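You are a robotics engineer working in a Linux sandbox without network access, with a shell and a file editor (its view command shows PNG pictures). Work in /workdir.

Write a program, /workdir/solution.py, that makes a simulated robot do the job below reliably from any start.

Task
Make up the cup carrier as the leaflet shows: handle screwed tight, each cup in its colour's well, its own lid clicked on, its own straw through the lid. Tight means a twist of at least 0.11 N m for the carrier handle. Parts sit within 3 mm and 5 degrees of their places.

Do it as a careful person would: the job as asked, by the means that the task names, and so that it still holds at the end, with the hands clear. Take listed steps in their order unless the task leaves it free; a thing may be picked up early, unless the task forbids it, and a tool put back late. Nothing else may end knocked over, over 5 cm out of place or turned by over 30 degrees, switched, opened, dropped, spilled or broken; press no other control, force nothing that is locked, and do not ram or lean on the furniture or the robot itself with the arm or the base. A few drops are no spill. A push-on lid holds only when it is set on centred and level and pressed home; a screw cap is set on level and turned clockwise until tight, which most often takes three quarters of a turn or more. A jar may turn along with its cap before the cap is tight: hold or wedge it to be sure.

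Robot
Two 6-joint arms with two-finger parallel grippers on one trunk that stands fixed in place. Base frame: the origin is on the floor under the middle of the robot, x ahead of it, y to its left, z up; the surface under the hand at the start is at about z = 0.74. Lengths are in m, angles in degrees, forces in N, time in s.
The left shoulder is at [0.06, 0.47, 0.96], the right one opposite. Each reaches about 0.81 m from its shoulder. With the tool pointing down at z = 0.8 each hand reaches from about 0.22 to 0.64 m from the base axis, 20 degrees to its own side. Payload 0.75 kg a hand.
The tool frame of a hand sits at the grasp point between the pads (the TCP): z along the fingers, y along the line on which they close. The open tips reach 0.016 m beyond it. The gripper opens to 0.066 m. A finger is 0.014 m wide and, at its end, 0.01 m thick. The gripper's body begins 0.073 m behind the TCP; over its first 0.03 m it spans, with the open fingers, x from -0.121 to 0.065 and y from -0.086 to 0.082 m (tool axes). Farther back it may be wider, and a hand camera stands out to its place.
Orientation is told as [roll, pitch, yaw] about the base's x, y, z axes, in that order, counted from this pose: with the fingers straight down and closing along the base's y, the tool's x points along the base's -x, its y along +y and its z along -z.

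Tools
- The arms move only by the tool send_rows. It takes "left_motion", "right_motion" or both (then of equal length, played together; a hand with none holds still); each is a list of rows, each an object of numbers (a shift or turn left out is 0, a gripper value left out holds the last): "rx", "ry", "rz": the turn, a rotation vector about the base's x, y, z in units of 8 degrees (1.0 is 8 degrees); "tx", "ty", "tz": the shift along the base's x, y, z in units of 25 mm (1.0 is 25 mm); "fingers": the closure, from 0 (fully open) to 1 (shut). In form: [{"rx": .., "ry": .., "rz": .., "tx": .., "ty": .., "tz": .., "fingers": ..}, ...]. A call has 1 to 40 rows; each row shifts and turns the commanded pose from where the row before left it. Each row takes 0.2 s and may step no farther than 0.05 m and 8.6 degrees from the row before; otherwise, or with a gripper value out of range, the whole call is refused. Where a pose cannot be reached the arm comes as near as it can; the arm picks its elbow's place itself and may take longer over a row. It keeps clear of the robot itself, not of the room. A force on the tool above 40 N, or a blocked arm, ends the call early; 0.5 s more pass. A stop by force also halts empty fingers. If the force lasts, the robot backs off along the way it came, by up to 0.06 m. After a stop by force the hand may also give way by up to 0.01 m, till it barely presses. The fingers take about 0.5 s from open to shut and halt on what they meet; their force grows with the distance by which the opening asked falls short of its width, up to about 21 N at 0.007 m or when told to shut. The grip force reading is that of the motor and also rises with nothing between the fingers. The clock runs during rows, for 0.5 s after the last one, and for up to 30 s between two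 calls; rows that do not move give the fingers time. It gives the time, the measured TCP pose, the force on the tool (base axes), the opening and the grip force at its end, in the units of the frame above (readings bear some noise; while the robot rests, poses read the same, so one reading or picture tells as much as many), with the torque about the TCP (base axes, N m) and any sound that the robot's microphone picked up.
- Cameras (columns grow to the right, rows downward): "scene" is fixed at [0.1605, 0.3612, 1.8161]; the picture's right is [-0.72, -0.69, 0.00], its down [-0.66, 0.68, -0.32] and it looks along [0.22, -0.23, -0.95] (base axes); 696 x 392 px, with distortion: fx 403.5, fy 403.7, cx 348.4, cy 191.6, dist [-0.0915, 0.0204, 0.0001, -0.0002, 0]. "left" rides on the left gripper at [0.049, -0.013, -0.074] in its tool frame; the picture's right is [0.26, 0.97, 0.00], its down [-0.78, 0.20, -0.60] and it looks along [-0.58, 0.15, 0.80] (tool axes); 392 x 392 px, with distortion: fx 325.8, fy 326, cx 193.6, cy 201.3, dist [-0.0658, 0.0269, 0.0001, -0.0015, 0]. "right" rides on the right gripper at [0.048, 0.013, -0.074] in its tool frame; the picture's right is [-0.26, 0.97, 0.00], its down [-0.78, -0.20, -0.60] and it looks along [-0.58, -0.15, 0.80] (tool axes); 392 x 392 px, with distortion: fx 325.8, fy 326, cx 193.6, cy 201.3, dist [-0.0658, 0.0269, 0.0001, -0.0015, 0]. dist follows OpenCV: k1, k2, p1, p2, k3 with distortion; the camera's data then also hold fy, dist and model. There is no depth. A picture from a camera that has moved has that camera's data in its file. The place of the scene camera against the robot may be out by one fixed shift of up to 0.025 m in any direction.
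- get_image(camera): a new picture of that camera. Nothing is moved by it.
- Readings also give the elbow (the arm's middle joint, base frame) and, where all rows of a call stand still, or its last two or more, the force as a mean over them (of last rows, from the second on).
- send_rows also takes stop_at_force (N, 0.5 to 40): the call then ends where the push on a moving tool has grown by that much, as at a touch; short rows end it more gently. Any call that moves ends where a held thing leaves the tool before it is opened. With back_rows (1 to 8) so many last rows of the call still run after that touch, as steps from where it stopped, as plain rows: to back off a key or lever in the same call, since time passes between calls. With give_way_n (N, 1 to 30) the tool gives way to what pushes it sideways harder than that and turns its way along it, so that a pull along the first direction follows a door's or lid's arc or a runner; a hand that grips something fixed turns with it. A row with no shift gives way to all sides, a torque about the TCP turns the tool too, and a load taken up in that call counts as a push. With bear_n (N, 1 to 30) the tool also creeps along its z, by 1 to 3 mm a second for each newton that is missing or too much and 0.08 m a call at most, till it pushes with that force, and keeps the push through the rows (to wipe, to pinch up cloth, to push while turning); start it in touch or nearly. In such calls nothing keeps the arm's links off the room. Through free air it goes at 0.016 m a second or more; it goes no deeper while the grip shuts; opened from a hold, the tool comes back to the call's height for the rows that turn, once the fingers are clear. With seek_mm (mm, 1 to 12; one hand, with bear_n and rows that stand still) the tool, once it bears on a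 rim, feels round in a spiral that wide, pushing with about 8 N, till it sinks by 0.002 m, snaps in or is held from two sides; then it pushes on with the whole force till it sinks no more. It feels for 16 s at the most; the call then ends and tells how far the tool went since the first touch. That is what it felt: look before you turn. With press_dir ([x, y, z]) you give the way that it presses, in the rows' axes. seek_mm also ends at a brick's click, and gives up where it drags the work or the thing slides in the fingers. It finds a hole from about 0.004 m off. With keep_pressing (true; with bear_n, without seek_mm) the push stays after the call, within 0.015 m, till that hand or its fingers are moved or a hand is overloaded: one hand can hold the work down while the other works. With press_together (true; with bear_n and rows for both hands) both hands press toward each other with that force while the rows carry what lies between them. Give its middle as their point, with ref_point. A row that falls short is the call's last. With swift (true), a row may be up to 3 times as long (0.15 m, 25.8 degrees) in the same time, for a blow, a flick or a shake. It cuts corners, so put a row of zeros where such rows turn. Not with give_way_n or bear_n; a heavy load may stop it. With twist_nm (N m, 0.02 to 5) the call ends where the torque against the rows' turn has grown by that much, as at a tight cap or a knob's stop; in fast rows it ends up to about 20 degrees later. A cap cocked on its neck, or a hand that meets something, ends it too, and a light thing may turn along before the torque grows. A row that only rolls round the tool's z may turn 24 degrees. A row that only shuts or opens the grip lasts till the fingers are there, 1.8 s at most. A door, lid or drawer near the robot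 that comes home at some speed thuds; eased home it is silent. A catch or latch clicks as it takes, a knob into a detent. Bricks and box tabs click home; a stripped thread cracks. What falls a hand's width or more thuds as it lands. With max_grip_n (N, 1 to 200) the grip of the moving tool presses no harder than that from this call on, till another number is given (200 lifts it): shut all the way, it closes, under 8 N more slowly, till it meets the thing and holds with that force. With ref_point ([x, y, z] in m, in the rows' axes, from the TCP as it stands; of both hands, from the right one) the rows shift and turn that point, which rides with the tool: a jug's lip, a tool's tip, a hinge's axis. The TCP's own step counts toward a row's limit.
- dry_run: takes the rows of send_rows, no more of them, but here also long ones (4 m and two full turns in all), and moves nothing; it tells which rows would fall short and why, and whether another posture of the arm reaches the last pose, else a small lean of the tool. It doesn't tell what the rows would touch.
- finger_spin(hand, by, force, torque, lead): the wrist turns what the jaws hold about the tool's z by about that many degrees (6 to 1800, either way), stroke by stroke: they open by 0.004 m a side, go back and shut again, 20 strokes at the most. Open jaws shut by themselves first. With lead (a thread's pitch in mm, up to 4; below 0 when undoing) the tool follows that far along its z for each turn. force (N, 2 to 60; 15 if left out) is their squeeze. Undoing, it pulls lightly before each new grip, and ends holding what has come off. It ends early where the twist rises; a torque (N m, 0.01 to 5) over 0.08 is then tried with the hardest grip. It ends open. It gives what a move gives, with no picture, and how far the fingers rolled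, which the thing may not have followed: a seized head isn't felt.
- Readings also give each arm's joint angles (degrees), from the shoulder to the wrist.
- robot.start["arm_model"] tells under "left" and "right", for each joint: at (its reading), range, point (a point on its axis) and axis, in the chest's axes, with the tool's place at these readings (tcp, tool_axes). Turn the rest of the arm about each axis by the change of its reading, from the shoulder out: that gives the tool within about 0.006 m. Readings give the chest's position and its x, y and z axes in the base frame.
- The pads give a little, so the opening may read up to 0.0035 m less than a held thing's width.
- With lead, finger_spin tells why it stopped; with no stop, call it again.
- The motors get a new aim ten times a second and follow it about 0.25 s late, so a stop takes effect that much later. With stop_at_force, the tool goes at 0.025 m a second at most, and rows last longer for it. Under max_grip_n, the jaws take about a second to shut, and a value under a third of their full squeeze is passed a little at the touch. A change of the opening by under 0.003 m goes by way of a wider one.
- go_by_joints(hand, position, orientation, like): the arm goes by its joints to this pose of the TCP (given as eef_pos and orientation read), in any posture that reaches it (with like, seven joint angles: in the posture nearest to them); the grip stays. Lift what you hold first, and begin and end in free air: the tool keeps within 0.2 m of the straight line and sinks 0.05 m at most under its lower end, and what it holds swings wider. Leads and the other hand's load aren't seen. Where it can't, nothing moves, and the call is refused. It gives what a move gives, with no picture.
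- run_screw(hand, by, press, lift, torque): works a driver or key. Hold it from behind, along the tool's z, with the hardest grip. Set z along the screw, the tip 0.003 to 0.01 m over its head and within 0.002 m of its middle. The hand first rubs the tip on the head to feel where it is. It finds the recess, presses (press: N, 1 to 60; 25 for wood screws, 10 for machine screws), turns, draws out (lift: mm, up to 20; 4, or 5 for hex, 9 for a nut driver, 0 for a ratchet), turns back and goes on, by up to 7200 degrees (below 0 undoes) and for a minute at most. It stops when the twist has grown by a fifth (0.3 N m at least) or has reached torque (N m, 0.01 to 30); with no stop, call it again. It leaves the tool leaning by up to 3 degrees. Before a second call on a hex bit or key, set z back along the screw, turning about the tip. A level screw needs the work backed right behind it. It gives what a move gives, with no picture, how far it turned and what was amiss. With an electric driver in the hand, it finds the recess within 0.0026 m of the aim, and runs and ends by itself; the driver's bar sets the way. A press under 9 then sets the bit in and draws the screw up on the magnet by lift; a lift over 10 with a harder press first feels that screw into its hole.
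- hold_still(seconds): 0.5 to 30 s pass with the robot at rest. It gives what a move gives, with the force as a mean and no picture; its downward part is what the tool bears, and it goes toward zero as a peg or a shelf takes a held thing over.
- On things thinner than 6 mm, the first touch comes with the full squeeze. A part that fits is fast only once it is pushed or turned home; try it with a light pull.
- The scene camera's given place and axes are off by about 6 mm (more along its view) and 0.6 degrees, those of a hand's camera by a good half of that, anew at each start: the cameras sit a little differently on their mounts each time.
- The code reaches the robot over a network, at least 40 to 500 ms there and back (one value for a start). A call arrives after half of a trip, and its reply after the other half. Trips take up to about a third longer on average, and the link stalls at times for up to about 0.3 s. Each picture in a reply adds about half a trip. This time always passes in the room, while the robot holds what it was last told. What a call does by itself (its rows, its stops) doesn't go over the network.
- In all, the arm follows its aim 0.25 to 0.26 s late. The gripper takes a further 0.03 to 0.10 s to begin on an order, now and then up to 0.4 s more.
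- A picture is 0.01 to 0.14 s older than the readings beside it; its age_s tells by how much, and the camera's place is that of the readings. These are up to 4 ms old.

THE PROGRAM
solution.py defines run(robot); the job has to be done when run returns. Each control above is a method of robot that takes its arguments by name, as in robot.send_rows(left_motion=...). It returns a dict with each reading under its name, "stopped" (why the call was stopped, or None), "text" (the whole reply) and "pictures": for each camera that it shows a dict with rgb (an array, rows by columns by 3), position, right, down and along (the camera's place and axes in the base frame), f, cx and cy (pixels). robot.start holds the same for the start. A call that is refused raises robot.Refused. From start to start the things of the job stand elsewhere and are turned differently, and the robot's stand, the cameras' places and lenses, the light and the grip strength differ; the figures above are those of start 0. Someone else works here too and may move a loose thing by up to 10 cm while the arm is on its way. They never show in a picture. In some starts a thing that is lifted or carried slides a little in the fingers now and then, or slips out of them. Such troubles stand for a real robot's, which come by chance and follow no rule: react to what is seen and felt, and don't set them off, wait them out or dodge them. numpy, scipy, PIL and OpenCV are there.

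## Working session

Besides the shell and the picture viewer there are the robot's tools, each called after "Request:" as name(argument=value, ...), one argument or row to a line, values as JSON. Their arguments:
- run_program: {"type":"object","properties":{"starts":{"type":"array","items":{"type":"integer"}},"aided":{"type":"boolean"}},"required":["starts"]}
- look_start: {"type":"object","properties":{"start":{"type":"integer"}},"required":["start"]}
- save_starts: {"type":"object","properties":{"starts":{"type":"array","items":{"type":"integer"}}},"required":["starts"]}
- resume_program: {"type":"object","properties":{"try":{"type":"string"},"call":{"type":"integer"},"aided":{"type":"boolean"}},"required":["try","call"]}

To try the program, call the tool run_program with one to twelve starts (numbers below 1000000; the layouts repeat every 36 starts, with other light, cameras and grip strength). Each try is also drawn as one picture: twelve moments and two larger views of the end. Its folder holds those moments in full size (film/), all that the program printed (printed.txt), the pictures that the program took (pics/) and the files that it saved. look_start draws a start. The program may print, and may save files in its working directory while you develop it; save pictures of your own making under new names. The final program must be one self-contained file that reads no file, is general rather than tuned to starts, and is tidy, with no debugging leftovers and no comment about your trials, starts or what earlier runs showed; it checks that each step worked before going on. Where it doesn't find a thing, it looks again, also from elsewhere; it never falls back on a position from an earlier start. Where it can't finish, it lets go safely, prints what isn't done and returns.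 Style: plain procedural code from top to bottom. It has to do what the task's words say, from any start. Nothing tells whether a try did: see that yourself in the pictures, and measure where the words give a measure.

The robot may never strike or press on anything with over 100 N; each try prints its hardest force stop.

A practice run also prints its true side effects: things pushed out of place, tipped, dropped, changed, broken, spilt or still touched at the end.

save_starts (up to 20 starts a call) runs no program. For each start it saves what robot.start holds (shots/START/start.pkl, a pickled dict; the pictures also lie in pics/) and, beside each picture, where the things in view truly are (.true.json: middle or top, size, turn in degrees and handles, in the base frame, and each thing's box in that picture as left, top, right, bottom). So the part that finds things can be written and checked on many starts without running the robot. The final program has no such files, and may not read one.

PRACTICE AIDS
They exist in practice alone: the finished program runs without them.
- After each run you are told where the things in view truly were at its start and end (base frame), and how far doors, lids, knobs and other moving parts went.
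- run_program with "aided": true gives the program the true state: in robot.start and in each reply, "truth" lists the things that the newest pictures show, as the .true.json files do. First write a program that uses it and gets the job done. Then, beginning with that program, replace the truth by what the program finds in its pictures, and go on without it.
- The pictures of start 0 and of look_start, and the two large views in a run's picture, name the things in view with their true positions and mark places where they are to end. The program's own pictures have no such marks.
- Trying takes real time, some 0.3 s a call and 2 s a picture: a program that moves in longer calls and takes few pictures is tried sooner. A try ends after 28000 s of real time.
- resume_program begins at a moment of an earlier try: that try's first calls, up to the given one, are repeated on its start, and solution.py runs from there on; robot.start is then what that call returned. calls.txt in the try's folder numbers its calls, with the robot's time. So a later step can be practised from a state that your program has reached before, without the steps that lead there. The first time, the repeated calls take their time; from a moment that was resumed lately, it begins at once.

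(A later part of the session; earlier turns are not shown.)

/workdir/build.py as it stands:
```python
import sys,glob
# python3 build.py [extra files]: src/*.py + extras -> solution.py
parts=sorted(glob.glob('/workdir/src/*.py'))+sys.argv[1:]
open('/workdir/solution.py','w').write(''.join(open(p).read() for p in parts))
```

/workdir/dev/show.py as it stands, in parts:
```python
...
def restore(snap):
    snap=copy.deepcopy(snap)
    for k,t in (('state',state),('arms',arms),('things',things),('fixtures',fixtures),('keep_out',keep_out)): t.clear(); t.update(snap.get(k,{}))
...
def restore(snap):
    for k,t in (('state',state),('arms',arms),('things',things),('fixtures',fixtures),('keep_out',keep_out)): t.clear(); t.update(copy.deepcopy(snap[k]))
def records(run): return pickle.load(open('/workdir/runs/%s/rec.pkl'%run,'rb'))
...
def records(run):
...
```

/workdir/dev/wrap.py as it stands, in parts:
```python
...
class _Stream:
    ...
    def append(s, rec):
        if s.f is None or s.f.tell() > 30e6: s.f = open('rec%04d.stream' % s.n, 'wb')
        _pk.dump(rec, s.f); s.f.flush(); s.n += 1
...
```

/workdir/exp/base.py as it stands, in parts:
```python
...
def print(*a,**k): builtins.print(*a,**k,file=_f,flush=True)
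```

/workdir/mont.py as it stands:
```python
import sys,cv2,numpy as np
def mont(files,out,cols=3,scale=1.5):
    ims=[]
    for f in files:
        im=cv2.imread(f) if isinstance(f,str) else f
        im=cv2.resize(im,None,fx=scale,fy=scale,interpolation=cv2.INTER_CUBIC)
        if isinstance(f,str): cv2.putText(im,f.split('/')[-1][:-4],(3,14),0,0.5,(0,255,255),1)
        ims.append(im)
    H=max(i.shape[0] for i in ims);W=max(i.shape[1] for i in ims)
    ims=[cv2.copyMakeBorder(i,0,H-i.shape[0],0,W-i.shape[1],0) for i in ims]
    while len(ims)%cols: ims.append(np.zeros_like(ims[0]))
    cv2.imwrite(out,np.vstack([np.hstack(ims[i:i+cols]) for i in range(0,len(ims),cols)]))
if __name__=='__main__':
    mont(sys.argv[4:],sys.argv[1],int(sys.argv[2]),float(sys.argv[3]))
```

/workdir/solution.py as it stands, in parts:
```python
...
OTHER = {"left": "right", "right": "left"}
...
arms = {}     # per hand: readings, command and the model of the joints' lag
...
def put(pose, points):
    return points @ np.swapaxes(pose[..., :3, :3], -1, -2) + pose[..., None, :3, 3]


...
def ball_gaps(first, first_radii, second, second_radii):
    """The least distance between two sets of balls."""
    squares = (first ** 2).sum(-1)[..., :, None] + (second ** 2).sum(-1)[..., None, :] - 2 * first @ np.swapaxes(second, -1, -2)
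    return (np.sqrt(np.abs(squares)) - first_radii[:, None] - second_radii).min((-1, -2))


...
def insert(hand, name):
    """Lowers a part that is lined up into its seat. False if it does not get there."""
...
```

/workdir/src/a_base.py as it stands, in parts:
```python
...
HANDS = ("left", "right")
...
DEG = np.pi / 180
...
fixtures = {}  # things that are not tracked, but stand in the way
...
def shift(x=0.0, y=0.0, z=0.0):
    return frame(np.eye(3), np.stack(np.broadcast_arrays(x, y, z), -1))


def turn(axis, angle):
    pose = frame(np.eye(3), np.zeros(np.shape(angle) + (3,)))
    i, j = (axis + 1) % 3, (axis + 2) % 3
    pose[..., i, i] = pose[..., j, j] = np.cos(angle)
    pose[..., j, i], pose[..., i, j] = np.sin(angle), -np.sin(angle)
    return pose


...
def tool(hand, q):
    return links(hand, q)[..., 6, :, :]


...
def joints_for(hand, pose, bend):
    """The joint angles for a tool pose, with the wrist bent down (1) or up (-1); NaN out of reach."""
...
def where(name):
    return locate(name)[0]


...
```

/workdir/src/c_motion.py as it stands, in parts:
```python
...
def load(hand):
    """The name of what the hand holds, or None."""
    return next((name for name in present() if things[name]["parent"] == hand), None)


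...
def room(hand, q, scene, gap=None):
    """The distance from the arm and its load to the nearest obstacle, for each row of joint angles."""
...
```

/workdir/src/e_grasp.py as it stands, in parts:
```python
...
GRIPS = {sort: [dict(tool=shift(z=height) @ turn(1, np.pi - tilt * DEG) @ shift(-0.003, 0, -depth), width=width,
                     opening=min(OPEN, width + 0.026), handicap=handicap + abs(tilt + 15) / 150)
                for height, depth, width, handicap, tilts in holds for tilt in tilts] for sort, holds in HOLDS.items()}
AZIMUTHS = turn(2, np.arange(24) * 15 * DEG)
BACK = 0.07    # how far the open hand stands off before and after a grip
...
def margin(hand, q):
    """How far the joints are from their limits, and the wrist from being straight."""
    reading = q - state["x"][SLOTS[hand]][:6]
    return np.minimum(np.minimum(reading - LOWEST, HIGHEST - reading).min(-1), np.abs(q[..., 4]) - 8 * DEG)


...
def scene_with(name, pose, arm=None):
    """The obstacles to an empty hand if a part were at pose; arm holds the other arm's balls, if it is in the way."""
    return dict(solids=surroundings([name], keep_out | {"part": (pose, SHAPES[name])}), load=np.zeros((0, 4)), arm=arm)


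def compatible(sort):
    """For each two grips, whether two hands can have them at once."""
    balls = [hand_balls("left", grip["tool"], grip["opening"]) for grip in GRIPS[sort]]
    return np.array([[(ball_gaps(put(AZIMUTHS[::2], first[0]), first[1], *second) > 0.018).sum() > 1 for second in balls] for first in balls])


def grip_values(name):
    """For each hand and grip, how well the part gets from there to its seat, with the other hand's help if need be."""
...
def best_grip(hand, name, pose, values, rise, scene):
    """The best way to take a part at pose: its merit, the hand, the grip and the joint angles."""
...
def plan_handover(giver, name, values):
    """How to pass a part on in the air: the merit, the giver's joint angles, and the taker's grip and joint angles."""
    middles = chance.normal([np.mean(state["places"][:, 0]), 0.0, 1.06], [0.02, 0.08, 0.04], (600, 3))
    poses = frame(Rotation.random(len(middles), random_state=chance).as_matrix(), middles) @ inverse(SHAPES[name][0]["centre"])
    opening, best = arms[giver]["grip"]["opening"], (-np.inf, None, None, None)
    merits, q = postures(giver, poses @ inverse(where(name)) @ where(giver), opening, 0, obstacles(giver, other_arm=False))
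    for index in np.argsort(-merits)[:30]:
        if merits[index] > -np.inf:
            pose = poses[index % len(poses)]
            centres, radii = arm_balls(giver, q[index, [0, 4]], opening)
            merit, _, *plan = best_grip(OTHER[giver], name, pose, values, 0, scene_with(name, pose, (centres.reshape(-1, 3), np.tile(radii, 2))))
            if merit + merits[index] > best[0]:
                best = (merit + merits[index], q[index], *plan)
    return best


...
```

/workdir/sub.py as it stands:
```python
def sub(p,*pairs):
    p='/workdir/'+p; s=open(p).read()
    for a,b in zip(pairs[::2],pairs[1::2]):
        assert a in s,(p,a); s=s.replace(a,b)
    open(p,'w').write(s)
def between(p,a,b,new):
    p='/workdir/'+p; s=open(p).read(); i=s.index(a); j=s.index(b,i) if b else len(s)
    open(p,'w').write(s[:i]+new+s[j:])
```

View /workdir/v/a.png

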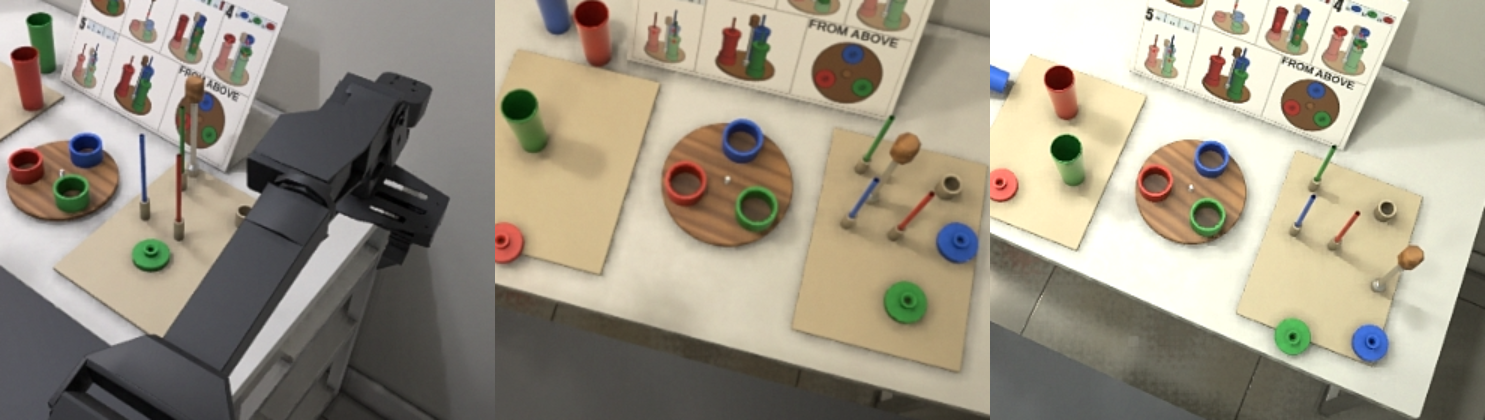

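```bash
cd /workdir; python3 build.py; cat > dev/t63.py <<'EOF'
from show import *
for run,name in (('036_start4000','handle'),('036_start4018','handle')):
    snap=pickle.load(open(f'/workdir/runs/{run}/cp_end.pkl','rb'))[1]; restore(snap)
    T=where(name); print(run,T[:3,3],T[:3,2],(T@shift(z=.2))[:3,3],'leaflet',fixtures['leaflet'][0][:3,3])
    scene=scene_with(name,T); out=[]
    for hand in HANDS:
      for h,w in ((0.182,.03),(.14,.01),(.11,.01),(.07,.01),(.04,.01),(.009,.02)):
        for tilt in (-150,-135,-120,-105,-90,-75,-60,-45,-30,30,45,60,75,90,105,120,135,150):
            if h>.15 and abs(tilt)>90: continue
            g=shift(z=h) @ turn(1, np.pi - tilt * DEG) @ shift(-0.003, 0, -0.008)
            tools=T@turn(2,np.arange(72)*5*DEG)@g
            stages=np.stack([tools,shift(z=.03)@tools,tools@shift(z=-BACK)],1)
            q=np.concatenate([joints_for(hand,stages,b) for b in (1,-1)])
            ok=np.nan_to_num(margin(hand,q).min(1),nan=-1)>3*DEG
            if ok.any():
                r=np.min([room(hand,q[ok,k],scene,w+.026) for k in range(3)],0); k=r.argmax()
                out.append((round(r.max()*1e3,1),hand,h,tilt,np.round(q[ok][k,0]/DEG),np.round(tool(hand,q[ok][k,0])[:3,1:3].T[:,2],2)))
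    for o in sorted(out,key=lambda o:-o[0])[:8]: print('  ',*o)
EOF
cd dev; python3 t63.py
```

```text
036_start4000 [ 0.596 -0.068  0.764] [ 0.051  0.998 -0.038] [0.606 0.132 0.756] leaflet [0.61  0.119 0.74 ]
   1.5 right 0.009 -135 [31. 58. 68. 73. 22. 48.] [ 0.52 -0.63]
   -3.2 left 0.14 -75 [-36.  61.  52.  -1.  36.  60.] [ 0.44 -0.86]
   -3.2 left 0.14 -60 [-31.  61.  55. -34.  36.  90.] [ 0.36 -0.79]
   -3.2 left 0.14 -45 [-27.  62.  62. -71.  35. 130.] [ 0.44 -0.61]
   -3.5 left 0.14 60 [-30.  61.  55. -35.  35. -88.] [-0.36 -0.79]
   -3.6 left 0.182 90 [ -38.   58.   58.   25.   39. -142.] [-0.52 -0.86]
   -3.7 left 0.14 75 [ -36.   60.   53.   -2.   35. -119.] [-0.44 -0.86]
   -3.8 left 0.182 -60 [-29.  53.  77. -72.  15. 139.] [ 0.59 -0.68]
036_start4018 [ 0.479 -0.2    0.746] [0.601 0.798 0.042] [ 0.599 -0.04   0.755] leaflet [0.615 0.018 0.74 ]
   4.9 right 0.14 105 [ 41.  59.  55. -14.  47.  -6.] [-0.25 -0.92]
   -1.3 right 0.04 105 [ 25.  49.  77.  33.  53. -46.] [ 0.35 -0.89]
   -1.8 right 0.009 -90 [ 27.  49.  74.  17.  63. 145.] [-0.26 -0.96]
   -3.4 right 0.04 -105 [ 26.  47.  81.  30.  47. 135.] [-0.26 -0.92]
   -4.0 right 0.11 105 [ 47.  54.  71. -50.  42.  24.] [-0.57 -0.78]
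   -4.0 right 0.009 90 [ 26.  52.  69.  21.  68. -37.] [ 0.35 -0.94]
   -4.5 right 0.14 120 [ 47.  54.  77. -79.  30.  49.] [-0.64 -0.64]
   -4.5 right 0.07 -120 [ 21.  52.  79.  59.  50. 116.] [-0.5  -0.73]
```

```bash
cd /workdir; for r in 027_start54 030_start80 032_start110; do echo $r; grep "STOP.*held\|   handle None\|== install DONE handle" runs/$r/log.txt | head -6 | cut -c1-120; done; for s in 4009 4012 4024 4027; do echo $s;  sed -n '/INJECT/,$p' runs/036_start$s/log.txt | grep "   handle None\|== close_on\|== hand_over\|== install" | cut -c1-130; done
```

```text
027_start54
[57 224s]    handle None [ 413.7 -162.4  850.1] err [2.7 0.6 2.1] tilt 0.5/0 yaw 157.0 age 0
[65 269s] STOP stopped in row 7 (left hand): the held thing left the tool; the commanded pose is now the measured one
[80 318s]    handle None [ 411.6 -159.3  850.3] err [1.6 1.7 2.3] tilt 0.2/0 yaw 156.0 age 0
[111 422s] == install DONE handle in carrier: [ 0.3  0.1 15.5] tilt 0.2 | [443.8 196.5 855.8] err [ 1.8  2.5 -2.2] tilt 
030_start80
[57 417s]    handle None [ 590.5 -195.2  851.8] err [ 3.5 -5.2  3.8] tilt 0.3/0 yaw 82.0 age 0
[174 969s]    handle None [ 482.1 -167.1  764.7] err [ 3.1 -4.1  2.7] tilt 87.9/88 yaw 67.0 age 0
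[195 1057s]    handle None [ 481.4 -167.2  764.8] err [ 2.4 -4.2  2.8] tilt 87.6/88 yaw 67.0 age 0
[222 1218s]    handle None [ 491.  -156.5  761.5] err [ 3.  -3.5  0.5] tilt 86.8/89 yaw 71.0 age 0
[235 1261s] STOP stopped in row 4 (right hand): the held thing left the tool; the commanded pose is now the measured one
[251 1418s]    handle None [ 495.6 -150.1  764.9] err [ 1.6 -7.1  3.9] tilt 88.9/89 yaw 71.0 age 0
032_start110
[60 325s]    handle None [ 597.1 -385.7  843.1] err [15.1 -2.7  3.1] tilt 0.5/0 yaw -26.0 age 0
[69 363s] STOP stopped in row 7 (right hand): the held thing left the tool; the commanded pose is now the measured one
[85 441s]    handle None [ 513.9 -303.9  760.8] err [10.9 -2.9  2.8] tilt 86.6/86 yaw 31.0 age 0
[99 502s] STOP stopped in row 9 (right hand): the held thing left the tool; the commanded pose is now the measured one
[115 596s]    handle None [ 515.4 -288.4  768.2] err [16.4  0.6  7.2] tilt 92.5/88 yaw 33.0 age 0
[153 761s] == install DONE handle in carrier: [ 0.1 -0.  18.7] tilt 0.1 | [480.6  40.  860.3] err [12.6 -2.   2.3] tilt 
4009
[84 612s]    handle None [ 666.5 -290.5  749.8] err [ 1.5 -3.5 -3.2] tilt 87.0/89 yaw 127.0 age 0
[94 653s] == close_on right handle h109 t-120 gap 9.0 q [ 11.  56.  67.  41.  30. 120.]
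[104 736s] == close_on left handle h181 t-45 gap 28.9 q [-46.  28.  68. -27.  38. 135.]
[107 761s] == hand_over [430.2 -87.3 984.7] err [ 1.2 -3.3  2.7] tilt 57.7/58 yaw -1.0 age 5
[125 862s] == install DONE handle in carrier: [-0.8 -0.1 20.4] tilt 0.3 | [435.9  84.2 860.1] err [ 0.9 -1.8  2.1] tilt 0.3/0 yaw 
4012
[86 556s]    handle None [ 520.5 -357.5  755.6] err [-4.5 -4.5 -1.4] tilt 89.7/91 yaw 163.0 age 0
[93 594s] == close_on right handle h182 t-90 gap 29.5 q [  5.  34. 104.   0.  37. -66.]
[112 701s] == install DONE handle in carrier: [-0.1  0.  19.3] tilt 0.1 | [444.9 -19.7 858.2] err [-1.1 -0.7  0.2] tilt 0.2/0 yaw 
4024
[98 669s]    handle None [ 524.1 -130.5  758.9] err [11.1 -2.5 -6.1] tilt 84.1/87 yaw -157.0 age 0
[108 721s] == close_on right handle h181 t75 gap 31.1 q [ 50.  53.  64. -23.  50. -47.]
[131 858s] == install DONE handle in carrier: [ 0.5  0.3 20.6] tilt 1.5 | [474.   53.1 859.9] err [ 9.  -1.9  1.9] tilt 1.3/0 yaw 
4027
[84 598s]    handle None [ 490.5 -281.5  753.8] err [-6.5 -1.5 -4.2] tilt 84.3/86 yaw -5.0 age 0
[95 657s] == close_on right handle h182 t-90 gap 30.7 q [ 27.  56.  56.   9.  78. 127.]
[130 841s] == install DONE handle in carrier: [ 2.9  2.7 17.1] tilt 0.7 | [425.2  17.9 857.2] err [-4.8 -3.1 -0.8] tilt 0.4/0 yaw 
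```

```bash
cd /workdir; python3 - <<'EOF'
import sys; sys.path.insert(0,'/workdir')
from sub import *
sub('src/e_grasp.py',
'''    return np.array([[(ball_gaps(put(AZIMUTHS[::2], first[0]), first[1], *second) > 0.018).sum() > 1 for second in balls] for first in balls])
''',
'''    return np.array([[(ball_gaps(put(AZIMUTHS[::2], centres), radii, *other) > 0.018).sum() > 1 for other in balls]
                     for centres, radii in balls])
''',
'''            merit, _, *plan = best_grip(OTHER[giver], name, pose, values, 0, scene_with(name, pose, (centres.reshape(-1, 3), np.tile(radii, 2))))
''',
'''            scene = scene_with(name, pose, (centres.reshape(-1, 3), np.tile(radii, 2)))
            merit, _, *plan = best_grip(OTHER[giver], name, pose, values, 0, scene)
''')
EOF
python3 build.py; awk 'length>140' solution.py | wc -l; cat > dev/t71.py <<'EOF'
from show import *
snap=pickle.load(open('/workdir/runs/036_start4009/cp_end.pkl','rb'))[1]; restore(snap)
print([int(compatible(s).sum()) for s in GRIPS])
rec=records('033_start125'); restore(rec[493]['snap']); arms['right']['plans']=[]
print(plan_handover('right','green straw',grip_values('green straw')['left'])[0])
EOF
(cd dev; python3 t71.py); grep -c "truth\|INJECT\|_REC" solution.py; md5sum solution.py; cp solution.py final_v1.py; rm -f runs/034_start*/rec*.stream
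```

```text
0
[148, 248, 90, 360]
1.8510570366180752
0
b1bdf36eb1c0841dc625407b298106f3  solution.py
```

Request:
run_program(
  starts=[143,144,145,146,147,148,149,150,151,152,153,154],
)

```text
start 143: the program ran to its end; ended at 657 s after 196 calls; force stops 0; side effects: none; picture: runs/037_start143/film.png
truly, at the start (base frame, m): cup carrier middle [0.476, 0.026, 0.763], turned -107.0 degrees; juice cup middle [0.412, 0.386, 0.807], turned 58.0 degrees; cup straw middle [0.485, -0.23, 0.835], turned -90.0 degrees; juice cup middle [0.58, 0.411, 0.807], turned 74.0 degrees; cup straw middle [0.575, -0.165, 0.835], turned -90.0 degrees; juice cup middle [0.56, 0.33, 0.807], turned -161.0 degrees; cup straw middle [0.485, -0.16, 0.835], turned -90.0 degrees; carrier handle middle [0.606, -0.307, 0.848], turned -177.0 degrees; cup lid middle [0.583, 0.207, 0.759], turned 90.0 degrees; cup lid middle [0.448, -0.38, 0.755], turned 17.0 degrees; cup lid middle [0.342, -0.378, 0.755], turned 102.0 degrees; lid board middle [0.475, -0.235, 0.764], turned -90.0 degrees; cup board middle [0.477, 0.292, 0.744], turned -88.0 degrees; carrier leaflet middle [0.76, 0.03, 0.873], turned -90.0 degrees
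truly, at the end (base frame, m): cup carrier middle [0.476, 0.026, 0.763], turned -107.0 degrees; juice cup middle [0.412, 0.386, 0.807], turned 58.0 degrees; cup straw middle [0.503, -0.22, 0.835], turned -90.0 degrees; juice cup middle [0.58, 0.411, 0.807], turned 74.0 degrees; cup straw middle [0.592, -0.155, 0.835], turned -90.0 degrees; juice cup middle [0.56, 0.33, 0.807], turned -161.0 degrees; cup straw middle [0.502, -0.15, 0.835], turned -90.0 degrees; carrier handle middle [0.666, -0.201, 0.754], turned 179.0 degrees; cup lid middle [0.583, 0.207, 0.759], turned 90.0 degrees; cup lid middle [0.458, -0.375, 0.755], turned 1.0 degrees; cup lid middle [0.353, -0.373, 0.755], turned 86.0 degrees
Setback: the right arm was stopped: stopped in row 7 (right hand): the held thing left the tool; the commanded pose is now the measured one
Setback: something is in the way of the right hand
Setback: something is in the way of the right hand
Setback: the handle is not where it was
Setback: something is in the way of the right hand
Setback: no hand can take the handle to its place
Setback: no hand can take the handle to its place
Setback: no hand can take the handle to its place
Not done: handle, red cup, green cup, blue cup, red lid, green lid, blue lid, red straw, green straw, blue straw

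start 144: the program ran to its end; ended at 1306 s after 469 calls; force stops 0; side effects: none; picture: runs/037_start144/film.png
truly, at the start (base frame, m): cup carrier middle [0.381, 0.134, 0.763], turned -100.0 degrees; juice cup middle [0.411, 0.566, 0.799], turned 2.0 degrees; cup straw middle [0.435, -0.13, 0.835], turned -90.0 degrees; juice cup middle [0.402, 0.413, 0.807], turned -179.0 degrees; cup straw middle [0.525, -0.065, 0.835], turned -90.0 degrees; juice cup middle [0.584, 0.463, 0.807], turned -105.0 degrees; cup straw middle [0.435, -0.06, 0.835], turned -90.0 degrees; carrier handle middle [0.597, -0.181, 0.84], turned 1.0 degrees; cup lid middle [0.32, 0.324, 0.759], turned 33.0 degrees; cup lid middle [0.45, -0.285, 0.755], turned 115.0 degrees; cup lid middle [0.334, -0.248, 0.759], turned -80.0 degrees; lid board middle [0.425, -0.135, 0.764], turned -90.0 degrees; cup board middle [0.425, 0.395, 0.744], turned -90.0 degrees; carrier leaflet middle [0.716, 0.166, 0.873], turned -89.0 degrees
truly, at the end (base frame, m): cup carrier middle [0.381, 0.135, 0.763], turned -174.0 degrees; juice cup middle [0.431, 0.17, 0.813], turned 12.0 degrees; cup straw middle [0.432, 0.17, 0.845], turned -148.0 degrees; juice cup middle [0.323, 0.159, 0.813], turned 7.0 degrees; cup straw middle [0.324, 0.158, 0.845], turned -49.0 degrees; juice cup middle [0.388, 0.073, 0.813], turned 67.0 degrees; cup straw middle [0.388, 0.074, 0.846], turned -37.0 degrees; carrier handle middle [0.381, 0.135, 0.854], turned -106.0 degrees; cup lid middle [0.431, 0.17, 0.876], turned 9.0 degrees; cup lid middle [0.323, 0.159, 0.876], turned -167.0 degrees; cup lid middle [0.388, 0.073, 0.876], turned 48.0 degrees; cup board middle [0.425, 0.395, 0.744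], turned -90.0 degrees
The carrier is made up.

start 145: the program ran to its end; ended at 1551 s after 601 calls; force stops 0; side effects: none; picture: runs/037_start145/film.png
truly, at the start (base frame, m): cup carrier middle [0.436, -0.014, 0.763], turned -86.0 degrees; juice cup middle [0.496, 0.297, 0.807], turned -11.0 degrees; cup straw middle [0.485, -0.28, 0.835], turned -90.0 degrees; juice cup middle [0.487, 0.161, 0.807], turned 28.0 degrees; cup straw middle [0.575, -0.215, 0.835], turned -90.0 degrees; juice cup middle [0.587, 0.428, 0.777], turned -174.0 degrees; cup straw middle [0.485, -0.21, 0.835], turned -90.0 degrees; carrier handle middle [0.538, -0.203, 0.848], turned -21.0 degrees; cup lid middle [0.332, 0.256, 0.759], turned -124.0 degrees; cup lid middle [0.425, -0.397, 0.759], turned 83.0 degrees; cup lid middle [0.507, -0.331, 0.759], turned -92.0 degrees; lid board middle [0.475, -0.285, 0.764], turned -90.0 degrees; cup board middle [0.482, 0.24, 0.744], turned -92.0 degrees; carrier leaflet middle [0.768, -0.016, 0.873], turned -89.0 degrees
truly, at the end (base frame, m): cup carrier middle [0.436, -0.013, 0.763], turned -171.0 degrees; juice cup middle [0.484, 0.026, 0.813], turned 178.0 degrees; cup straw middle [0.484, 0.027, 0.845], turned 94.0 degrees; juice cup middle [0.377, 0.009, 0.813], turned 48.0 degrees; cup straw middle [0.377, 0.009, 0.845], turned 107.0 degrees; juice cup middle [0.447, -0.073, 0.813], turned 170.0 degrees; cup straw middle [0.448, -0.073, 0.845], turned -15.0 degrees; carrier handle middle [0.436, -0.013, 0.854], turned -87.0 degrees; cup lid middle [0.484, 0.026, 0.876], turned -99.0 degrees; cup lid middle [0.377, 0.009, 0.876], turned -148.0 degrees; cup lid middle [0.447, -0.073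, 0.876], turned -39.0 degrees; lid board middle [0.475, -0.285, 0.764], turned -90.0 degrees; scrap tray middle [0.535, 0.56, 0.755], turned -90.0 degrees
The carrier is made up.

start 146: the program ran to its end; ended at 1452 s after 570 calls; force stops 0; side effects: none; picture: runs/037_start146/film.png
truly, at the start (base frame, m): cup carrier middle [0.468, 0.041, 0.763], turned -98.0 degrees; juice cup middle [0.676, 0.476, 0.799], turned 146.0 degrees; cup straw middle [0.535, -0.23, 0.835], turned -90.0 degrees; juice cup middle [0.552, 0.362, 0.807], turned -176.0 degrees; cup straw middle [0.625, -0.165, 0.835], turned -90.0 degrees; juice cup middle [0.772, 0.366, 0.763], turned 100.0 degrees; cup straw middle [0.535, -0.16, 0.835], turned -90.0 degrees; carrier handle middle [0.582, -0.383, 0.84], turned -26.0 degrees; cup lid middle [0.526, 0.272, 0.759], turned 44.0 degrees; cup lid middle [0.471, -0.183, 0.759], turned 77.0 degrees; cup lid middle [0.362, -0.174, 0.759], turned -120.0 degrees; fresh cartridge middle [0.59, 0.818, 0.825], turned -90.0 degrees; filter hood middle [0.59, 0.855, 0.839], turned -90.0 degrees; scrap tray middle [0.585, 0.61, 0.755], turned -90.0 degrees; fresh cartridge middle [0.59, 0.892, 0.825], turned -90.0 degrees; water filter middle [0.585, 0.834, 0.828], turned -90.0 degrees
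truly, at the end (base frame, m): cup carrier middle [0.473, 0.044, 0.763], turned 72.0 degrees; juice cup middle [0.487, -0.018, 0.813], turned -133.0 degrees; cup straw middle [0.487, -0.019, 0.846], turned 30.0 degrees; juice cup middle [0.521, 0.085, 0.813], turned -77.0 degrees; cup straw middle [0.52, 0.086, 0.845], turned 141.0 degrees; juice cup middle [0.414, 0.062, 0.813], turned 86.0 degrees; cup straw middle [0.413, 0.063, 0.846], turned -123.0 degrees; carrier handle middle [0.473, 0.044, 0.854], turned -146.0 degrees; cup lid middle [0.487, -0.018, 0.876], turned -117.0 degrees; cup lid middle [0.521, 0.085, 0.876], turned 22.0 degrees; cup lid middle [0.414, 0.062, 0.876], turned -2.0 degrees
The carrier is made up.

start 147: the program ran to its end; ended at 1260 s after 466 calls; force stops 0; side effects: none; picture: runs/037_start147/film.png
truly, at the start (base frame, m): cup carrier middle [0.363, 0.138, 0.763], turned 81.0 degrees; juice cup middle [0.53, 0.338, 0.807], turned -89.0 degrees; cup straw middle [0.431, -0.129, 0.835], turned -91.0 degrees; juice cup middle [0.499, 0.463, 0.807], turned -79.0 degrees; cup straw middle [0.521, -0.065, 0.835], turned -91.0 degrees; juice cup middle [0.407, 0.466, 0.807], turned 160.0 degrees; cup straw middle [0.431, -0.059, 0.835], turned -91.0 degrees; carrier handle middle [0.523, 0.171, 0.84], turned 88.0 degrees; cup lid middle [0.284, 0.474, 0.759], turned -102.0 degrees; cup lid middle [0.417, -0.227, 0.759], turned -60.0 degrees; cup lid middle [0.307, -0.057, 0.759], turned 71.0 degrees; lid board middle [0.421, -0.134, 0.764], turned -91.0 degrees; cup board middle [0.43, 0.392, 0.744], turned -89.0 degrees; carrier leaflet middle [0.708, 0.133, 0.873], turned -90.0 degrees
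truly, at the end (base frame, m): cup carrier middle [0.351, 0.148, 0.763], turned 4.0 degrees; juice cup middle [0.3, 0.114, 0.813], turned 23.0 degrees; cup straw middle [0.3, 0.113, 0.846], turned -121.0 degrees; juice cup middle [0.407, 0.12, 0.813], turned -10.0 degrees; cup straw middle [0.408, 0.12, 0.845], turned -2.0 degrees; juice cup middle [0.347, 0.21, 0.813], turned -100.0 degrees; cup straw middle [0.348, 0.21, 0.846], turned -175.0 degrees; carrier handle middle [0.351, 0.148, 0.854], turned -4.0 degrees; cup lid middle [0.3, 0.114, 0.876], turned 47.0 degrees; cup lid middle [0.407, 0.12, 0.876], turned -77.0 degrees; cup lid middle [0.347, 0.21, 0.876], turned 84.0 degrees; cup board middle [0.43, 0.392, 0.744], turned -89.0 degrees
The carrier is made up.

start 148: the program ran to its end; ended at 1508 s after 533 calls; force stops 0; side effects: none; picture: runs/037_start148/film.png
truly, at the start (base frame, m): cup carrier middle [0.414, 0.11, 0.763], turned -89.0 degrees; juice cup middle [0.525, 0.302, 0.807], turned 139.0 degrees; cup straw middle [0.435, -0.13, 0.835], turned -90.0 degrees; juice cup middle [0.632, 0.378, 0.799], turned 122.0 degrees; cup straw middle [0.525, -0.065, 0.835], turned -90.0 degrees; juice cup middle [0.38, 0.33, 0.807], turned -108.0 degrees; cup straw middle [0.435, -0.06, 0.835], turned -90.0 degrees; carrier handle middle [0.566, -0.057, 0.848], turned -83.0 degrees; cup lid middle [0.347, 0.474, 0.759], turned 81.0 degrees; cup lid middle [0.375, -0.123, 0.759], turned -13.0 degrees; cup lid middle [0.407, -0.263, 0.757], turned 96.0 degrees; cup board middle [0.425, 0.395, 0.744], turned -90.0 degrees; carrier leaflet middle [0.707, 0.109, 0.873], turned -92.0 degrees
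truly, at the end (base frame, m): cup carrier middle [0.41, 0.114, 0.763], turned 171.0 degrees; juice cup middle [0.468, 0.136, 0.813], turned 21.0 degrees; cup straw middle [0.469, 0.135, 0.846], turned -162.0 degrees; juice cup middle [0.361, 0.153, 0.813], turned 119.0 degrees; cup straw middle [0.36, 0.153, 0.845], turned -150.0 degrees; juice cup middle [0.399, 0.052, 0.813], turned -74.0 degrees; cup straw middle [0.398, 0.051, 0.846], turned -45.0 degrees; carrier handle middle [0.41, 0.114, 0.854], turned -175.0 degrees; cup lid middle [0.468, 0.136, 0.876], turned 119.0 degrees; cup lid middle [0.361, 0.153, 0.876], turned -17.0 degrees; cup lid middle [0.399, 0.052, 0.876], turned -62.0 degrees; cup board middle [0.425, 0.395, 0.744], turned -90.0 degrees
Setback: the handle is not to be seen
The carrier is made up.

start 149: the program ran to its end; ended at 1791 s after 642 calls; force stops 1, the hardest at 52 N; side effects: carrier red lid is still touched; picture: runs/037_start149/film.png
truly, at the start (base frame, m): cup carrier middle [0.486, 0.134, 0.763], turned 116.0 degrees; juice cup middle [0.604, 0.589, 0.778], turned 1.0 degrees; cup straw middle [0.485, -0.13, 0.835], turned -90.0 degrees; juice cup middle [0.43, 0.419, 0.807], turned 90.0 degrees; cup straw middle [0.575, -0.065, 0.835], turned -90.0 degrees; juice cup middle [0.428, 0.337, 0.807], turned -71.0 degrees; cup straw middle [0.485, -0.06, 0.835], turned -90.0 degrees; carrier handle middle [0.541, -0.093, 0.848], turned -93.0 degrees; cup lid middle [0.538, 0.41, 0.759], turned -173.0 degrees; cup lid middle [0.328, -0.279, 0.755], turned 125.0 degrees; cup lid middle [0.425, -0.11, 0.759], turned 35.0 degrees; lid board middle [0.475, -0.135, 0.764], turned -90.0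 degrees; cup board middle [0.449, 0.403, 0.744], turned -89.0 degrees; carrier leaflet middle [0.764, 0.117, 0.873], turned -92.0 degrees
truly, at the end (base frame, m): cup carrier middle [0.558, 0.245, 0.776], turned 112.0 degrees; juice cup middle [0.549, 0.224, 0.88], turned 51.0 degrees; cup straw middle [0.485, -0.13, 0.835], turned -90.0 degrees; juice cup middle [0.562, 0.314, 0.816], turned -66.0 degrees; cup straw middle [0.575, -0.065, 0.835], turned -90.0 degrees; juice cup middle [0.49, 0.233, 0.825], turned -177.0 degrees; cup straw middle [0.485, -0.06, 0.835], turned -90.0 degrees; carrier handle middle [0.551, 0.259, 0.866], turned -29.0 degrees; cup lid middle [0.508, 0.257, 0.914], turned 29.0 degrees; cup lid middle [0.328, -0.279, 0.755], turned 125.0 degrees; cup lid middle [0.425, -0.11, 0.759], turned 35.0 degrees; cup board middle [0.444, 0.444, 0.744], turned -81.0 degrees; carrier leaflet middle [0.764, 0.117, 0.873], turned -92.0 degrees; lid board middle [0.475, -0.135, 0.764], turned -90.0 degrees
Setback: the red lid does not go into its place
Setback: the red lid does not go into its place
Setback: 'red cup'
Setback: 'red cup'
Setback: 'red cup'
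While leaving: the left arm was stopped: stopped in row 27 (left hand): the force on the tool passed its limit at 52 N (the readings are from after the stop); the commanded pose is now the measured one
Not done: red cup, red lid, green lid, blue lid, red straw, green straw, blue straw

start 150: the program ran to its end; ended at 2079 s after 691 calls; force stops 0; side effects: none; picture: runs/037_start150/film.png
truly, at the start (base frame, m): cup carrier middle [0.491, -0.009, 0.763], turned -99.0 degrees; juice cup middle [0.588, 0.306, 0.807], turned 148.0 degrees; cup straw middle [0.485, -0.28, 0.835], turned -90.0 degrees; juice cup middle [0.536, 0.204, 0.807], turned 175.0 degrees; cup straw middle [0.575, -0.215, 0.835], turned -90.0 degrees; juice cup middle [0.476, 0.358, 0.807], turned -101.0 degrees; cup straw middle [0.485, -0.21, 0.835], turned -90.0 degrees; carrier handle middle [0.535, -0.463, 0.84], turned -176.0 degrees; cup lid middle [0.335, 0.275, 0.759], turned -109.0 degrees; cup lid middle [0.312, -0.201, 0.759], turned 10.0 degrees; cup lid middle [0.629, -0.281, 0.759], turned 168.0 degrees; lid board middle [0.475, -0.285, 0.764], turned -90.0 degrees; fresh cartridge middle [0.54, 0.768, 0.825], turned -90.0 degrees; filter hood middle [0.54, 0.805, 0.839], turned -90.0 degrees; fresh cartridge middle [0.54, 0.842, 0.825], turned -90.0 degrees; scrap tray middle [0.535, 0.56, 0.755], turned -90.0 degrees
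truly, at the end (base frame, m): cup carrier middle [0.493, -0.011, 0.763], turned -131.0 degrees; juice cup middle [0.503, 0.051, 0.813], turned 114.0 degrees; cup straw middle [0.504, 0.049, 0.846], turned 166.0 degrees; juice cup middle [0.433, -0.032, 0.813], turned 120.0 degrees; cup straw middle [0.434, -0.033, 0.846], turned 144.0 degrees; juice cup middle [0.54, -0.051, 0.813], turned -72.0 degrees; cup straw middle [0.539, -0.051, 0.845], turned -114.0 degrees; carrier handle middle [0.493, -0.011, 0.854], turned -150.0 degrees; cup lid middle [0.503, 0.051, 0.876], turned -15.0 degrees; cup lid middle [0.433, -0.032, 0.876], turned 145.0 degrees; cup lid middle [0.54, -0.051, 0.876], turned -74.0 degrees; scrap tray middle [0.535, 0.56, 0.755], turned -90.0 degrees; lid board middle [0.475, -0.285, 0.764], turned -90.0 degrees
Setback: the pictures leave in doubt how the handle stands
The carrier is made up.

start 151: the program ran to its end; ended at 1299 s after 481 calls; force stops 0; side effects: none; picture: runs/037_start151/film.png
truly, at the start (base frame, m): cup carrier middle [0.374, 0.08, 0.763], turned -104.0 degrees; juice cup middle [0.56, 0.346, 0.799], turned -153.0 degrees; cup straw middle [0.384, -0.179, 0.835], turned -91.0 degrees; juice cup middle [0.436, 0.476, 0.807], turned -52.0 degrees; cup straw middle [0.475, -0.115, 0.835], turned -91.0 degrees; juice cup middle [0.337, 0.473, 0.807], turned 174.0 degrees; cup straw middle [0.385, -0.109, 0.835], turned -91.0 degrees; carrier handle middle [0.478, -0.349, 0.84], turned -87.0 degrees; cup lid middle [0.35, 0.323, 0.759], turned -67.0 degrees; cup lid middle [0.385, -0.245, 0.759], turned 170.0 degrees; cup lid middle [0.284, -0.212, 0.759], turned 38.0 degrees;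 lid board middle [0.374, -0.184, 0.764], turned -91.0 degrees; carrier leaflet middle [0.662, 0.078, 0.873], turned -93.0 degrees; cup board middle [0.362, 0.378, 0.744], turned -96.0 degrees
truly, at the end (base frame, m): cup carrier middle [0.373, 0.082, 0.763], turned 105.0 degrees; juice cup middle [0.417, 0.039, 0.813], turned 71.0 degrees; cup straw middle [0.418, 0.039, 0.846], turned 59.0 degrees; juice cup middle [0.391, 0.141, 0.813], turned 51.0 degrees; cup straw middle [0.391, 0.142, 0.845], turned -113.0 degrees; juice cup middle [0.312, 0.066, 0.813], turned -133.0 degrees; cup straw middle [0.312, 0.067, 0.846], turned -118.0 degrees; carrier handle middle [0.373, 0.082, 0.854], turned -154.0 degrees; cup lid middle [0.417, 0.038, 0.876], turned -82.0 degrees; cup lid middle [0.391, 0.141, 0.876], turned 0.0 degrees; cup lid middle [0.312, 0.066, 0.876], turned 127.0 degrees; cup board middle [0.362, 0.378, 0.744], turned -96.0 degrees; scrap tray middle [0.435, 0.66, 0.755], turned -90.0 degrees
The carrier is made up.

start 152: the program ran to its end; ended at 1286 s after 443 calls; force stops 0; side effects: none; picture: runs/037_start152/film.png
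truly, at the start (base frame, m): cup carrier middle [0.429, 0.066, 0.763], turned -86.0 degrees; juice cup middle [0.425, 0.264, 0.807], turned 12.0 degrees; cup straw middle [0.485, -0.18, 0.835], turned -90.0 degrees; juice cup middle [0.542, 0.531, 0.777], turned -167.0 degrees; cup straw middle [0.575, -0.115, 0.835], turned -90.0 degrees; juice cup middle [0.578, 0.34, 0.807], turned 166.0 degrees; cup straw middle [0.485, -0.11, 0.835], turned -90.0 degrees; carrier handle middle [0.587, -0.19, 0.848], turned 82.0 degrees; cup lid middle [0.402, 0.386, 0.759], turned 95.0 degrees; cup lid middle [0.407, -0.309, 0.758], turned 77.0 degrees; cup lid middle [0.317, -0.3, 0.756], turned -14.0 degrees; cup board middle [0.476, 0.343, 0.744], turned -89.0 degrees; lid board middle [0.475, -0.185, 0.764], turned -90.0 degrees
truly, at the end (base frame, m): cup carrier middle [0.434, 0.068, 0.763], turned -138.0 degrees; juice cup middle [0.453, 0.128, 0.813], turned -3.0 degrees; cup straw middle [0.485, -0.18, 0.835], turned -90.0 degrees; juice cup middle [0.493, 0.243, 0.807], turned 3.0 degrees; cup straw middle [0.575, -0.115, 0.835], turned -90.0 degrees; juice cup middle [0.476, 0.021, 0.813], turned -124.0 degrees; cup straw middle [0.485, -0.11, 0.835], turned -90.0 degrees; carrier handle middle [0.434, 0.068, 0.854], turned 59.0 degrees; cup lid middle [0.402, 0.386, 0.759], turned 95.0 degrees; cup lid middle [0.407, -0.309, 0.758], turned 78.0 degrees; cup board middle [0.476, 0.343, 0.744], turned -89.0 degrees
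Setback: the left arm was stopped: stopped in row 3 (left hand): the held thing left the tool; the commanded pose is now the measured one
Setback: no hand can take the green cup to its place
Setback: the green cup is not where it was
Setback: no clear way for the right arm
Setback: no clear way for the right arm
Setback: no clear way for the right arm
Not done: green cup, red lid, green lid, blue lid, red straw, green straw, blue straw

start 153: the program ran to its end; ended at 1585 s after 650 calls; force stops 0; side effects: none; picture: runs/037_start153/film.png
truly, at the start (base frame, m): cup carrier middle [0.46, -0.02, 0.763], turned -90.0 degrees; juice cup middle [0.46, 0.426, 0.763], turned -159.0 degrees; cup straw middle [0.485, -0.28, 0.835], turned -90.0 degrees; juice cup middle [0.552, 0.16, 0.807], turned 155.0 degrees; cup straw middle [0.575, -0.215, 0.835], turned -90.0 degrees; juice cup middle [0.533, 0.288, 0.807], turned -34.0 degrees; cup straw middle [0.485, -0.21, 0.835], turned -90.0 degrees; carrier handle middle [0.63, -0.123, 0.84], turned -89.0 degrees; cup lid middle [0.399, 0.291, 0.759], turned -156.0 degrees; cup lid middle [0.42, -0.21, 0.759], turned -37.0 degrees; cup lid middle [0.327, -0.304, 0.759], turned 112.0 degrees; fresh cartridge middle [0.54, 0.768, 0.825], turned -90.0 degrees; filter hood middle [0.54, 0.805, 0.839], turned -90.0 degrees; scrap tray middle [0.535, 0.561, 0.755], turned -90.0 degrees; water filter middle [0.535, 0.784, 0.828], turned -90.0 degrees; lid board middle [0.475, -0.285, 0.764], turned -90.0 degrees
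truly, at the end (base frame, m): cup carrier middle [0.459, -0.021, 0.763], turned -171.0 degrees; juice cup middle [0.507, 0.018, 0.813], turned -3.0 degrees; cup straw middle [0.507, 0.017, 0.846], turned 123.0 degrees; juice cup middle [0.401, 0.0, 0.813], turned 50.0 degrees; cup straw middle [0.401, 0.0, 0.845], turned -124.0 degrees; juice cup middle [0.47, -0.082, 0.813], turned -46.0 degrees; cup straw middle [0.469, -0.083, 0.846], turned -5.0 degrees; carrier handle middle [0.459, -0.021, 0.854], turned -166.0 degrees; cup lid middle [0.507, 0.018, 0.876], turned -96.0 degrees; cup lid middle [0.401, 0.0, 0.876], turned -30.0 degrees; cup lid middle [0.47, -0.082, 0.876], turned 53.0 degrees; scrap tray middle [0.535, 0.561, 0.755], turned -90.0 degrees; lid board middle [0.475, -0.285, 0.764], turned -90.0 degrees
The carrier is made up.

start 154: the program ran to its end; ended at 1528 s after 644 calls; force stops 0; side effects: none; picture: runs/037_start154/film.png
truly, at the start (base frame, m): cup carrier middle [0.529, 0.082, 0.763], turned -101.0 degrees; juice cup middle [0.582, 0.351, 0.807], turned -33.0 degrees; cup straw middle [0.535, -0.18, 0.835], turned -88.0 degrees; juice cup middle [0.472, 0.282, 0.807], turned -161.0 degrees; juice cup middle [0.572, 0.529, 0.777], turned -54.0 degrees; carrier handle middle [0.499, -0.273, 0.848], turned 131.0 degrees; cup lid middle [0.402, 0.388, 0.759], turned 115.0 degrees; cup lid middle [0.36, -0.171, 0.758], turned -5.0 degrees; cup lid middle [0.402, -0.292, 0.759], turned -103.0 degrees; cup board middle [0.506, 0.342, 0.744], turned -88.0 degrees
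truly, at the end (base frame, m): cup carrier middle [0.534, 0.085, 0.763], turned 171.0 degrees; juice cup middle [0.591, 0.108, 0.813], turned -123.0 degrees; cup straw middle [0.59, 0.107, 0.846], turned 96.0 degrees; juice cup middle [0.485, 0.125, 0.813], turned -123.0 degrees; cup straw middle [0.484, 0.125, 0.846], turned 112.0 degrees; juice cup middle [0.524, 0.023, 0.813], turned -127.0 degrees; cup straw middle [0.524, 0.023, 0.845], turned -152.0 degrees; carrier handle middle [0.534, 0.085, 0.854], turned -17.0 degrees; cup lid middle [0.591, 0.108, 0.876], turned 125.0 degrees; cup lid middle [0.485, 0.125, 0.876], turned 102.0 degrees; cup lid middle [0.524, 0.023, 0.876], turned -141.0 degrees; cup board middle [0.506, 0.342, 0.744], turned -88.0 degrees
The carrier is made up.
```

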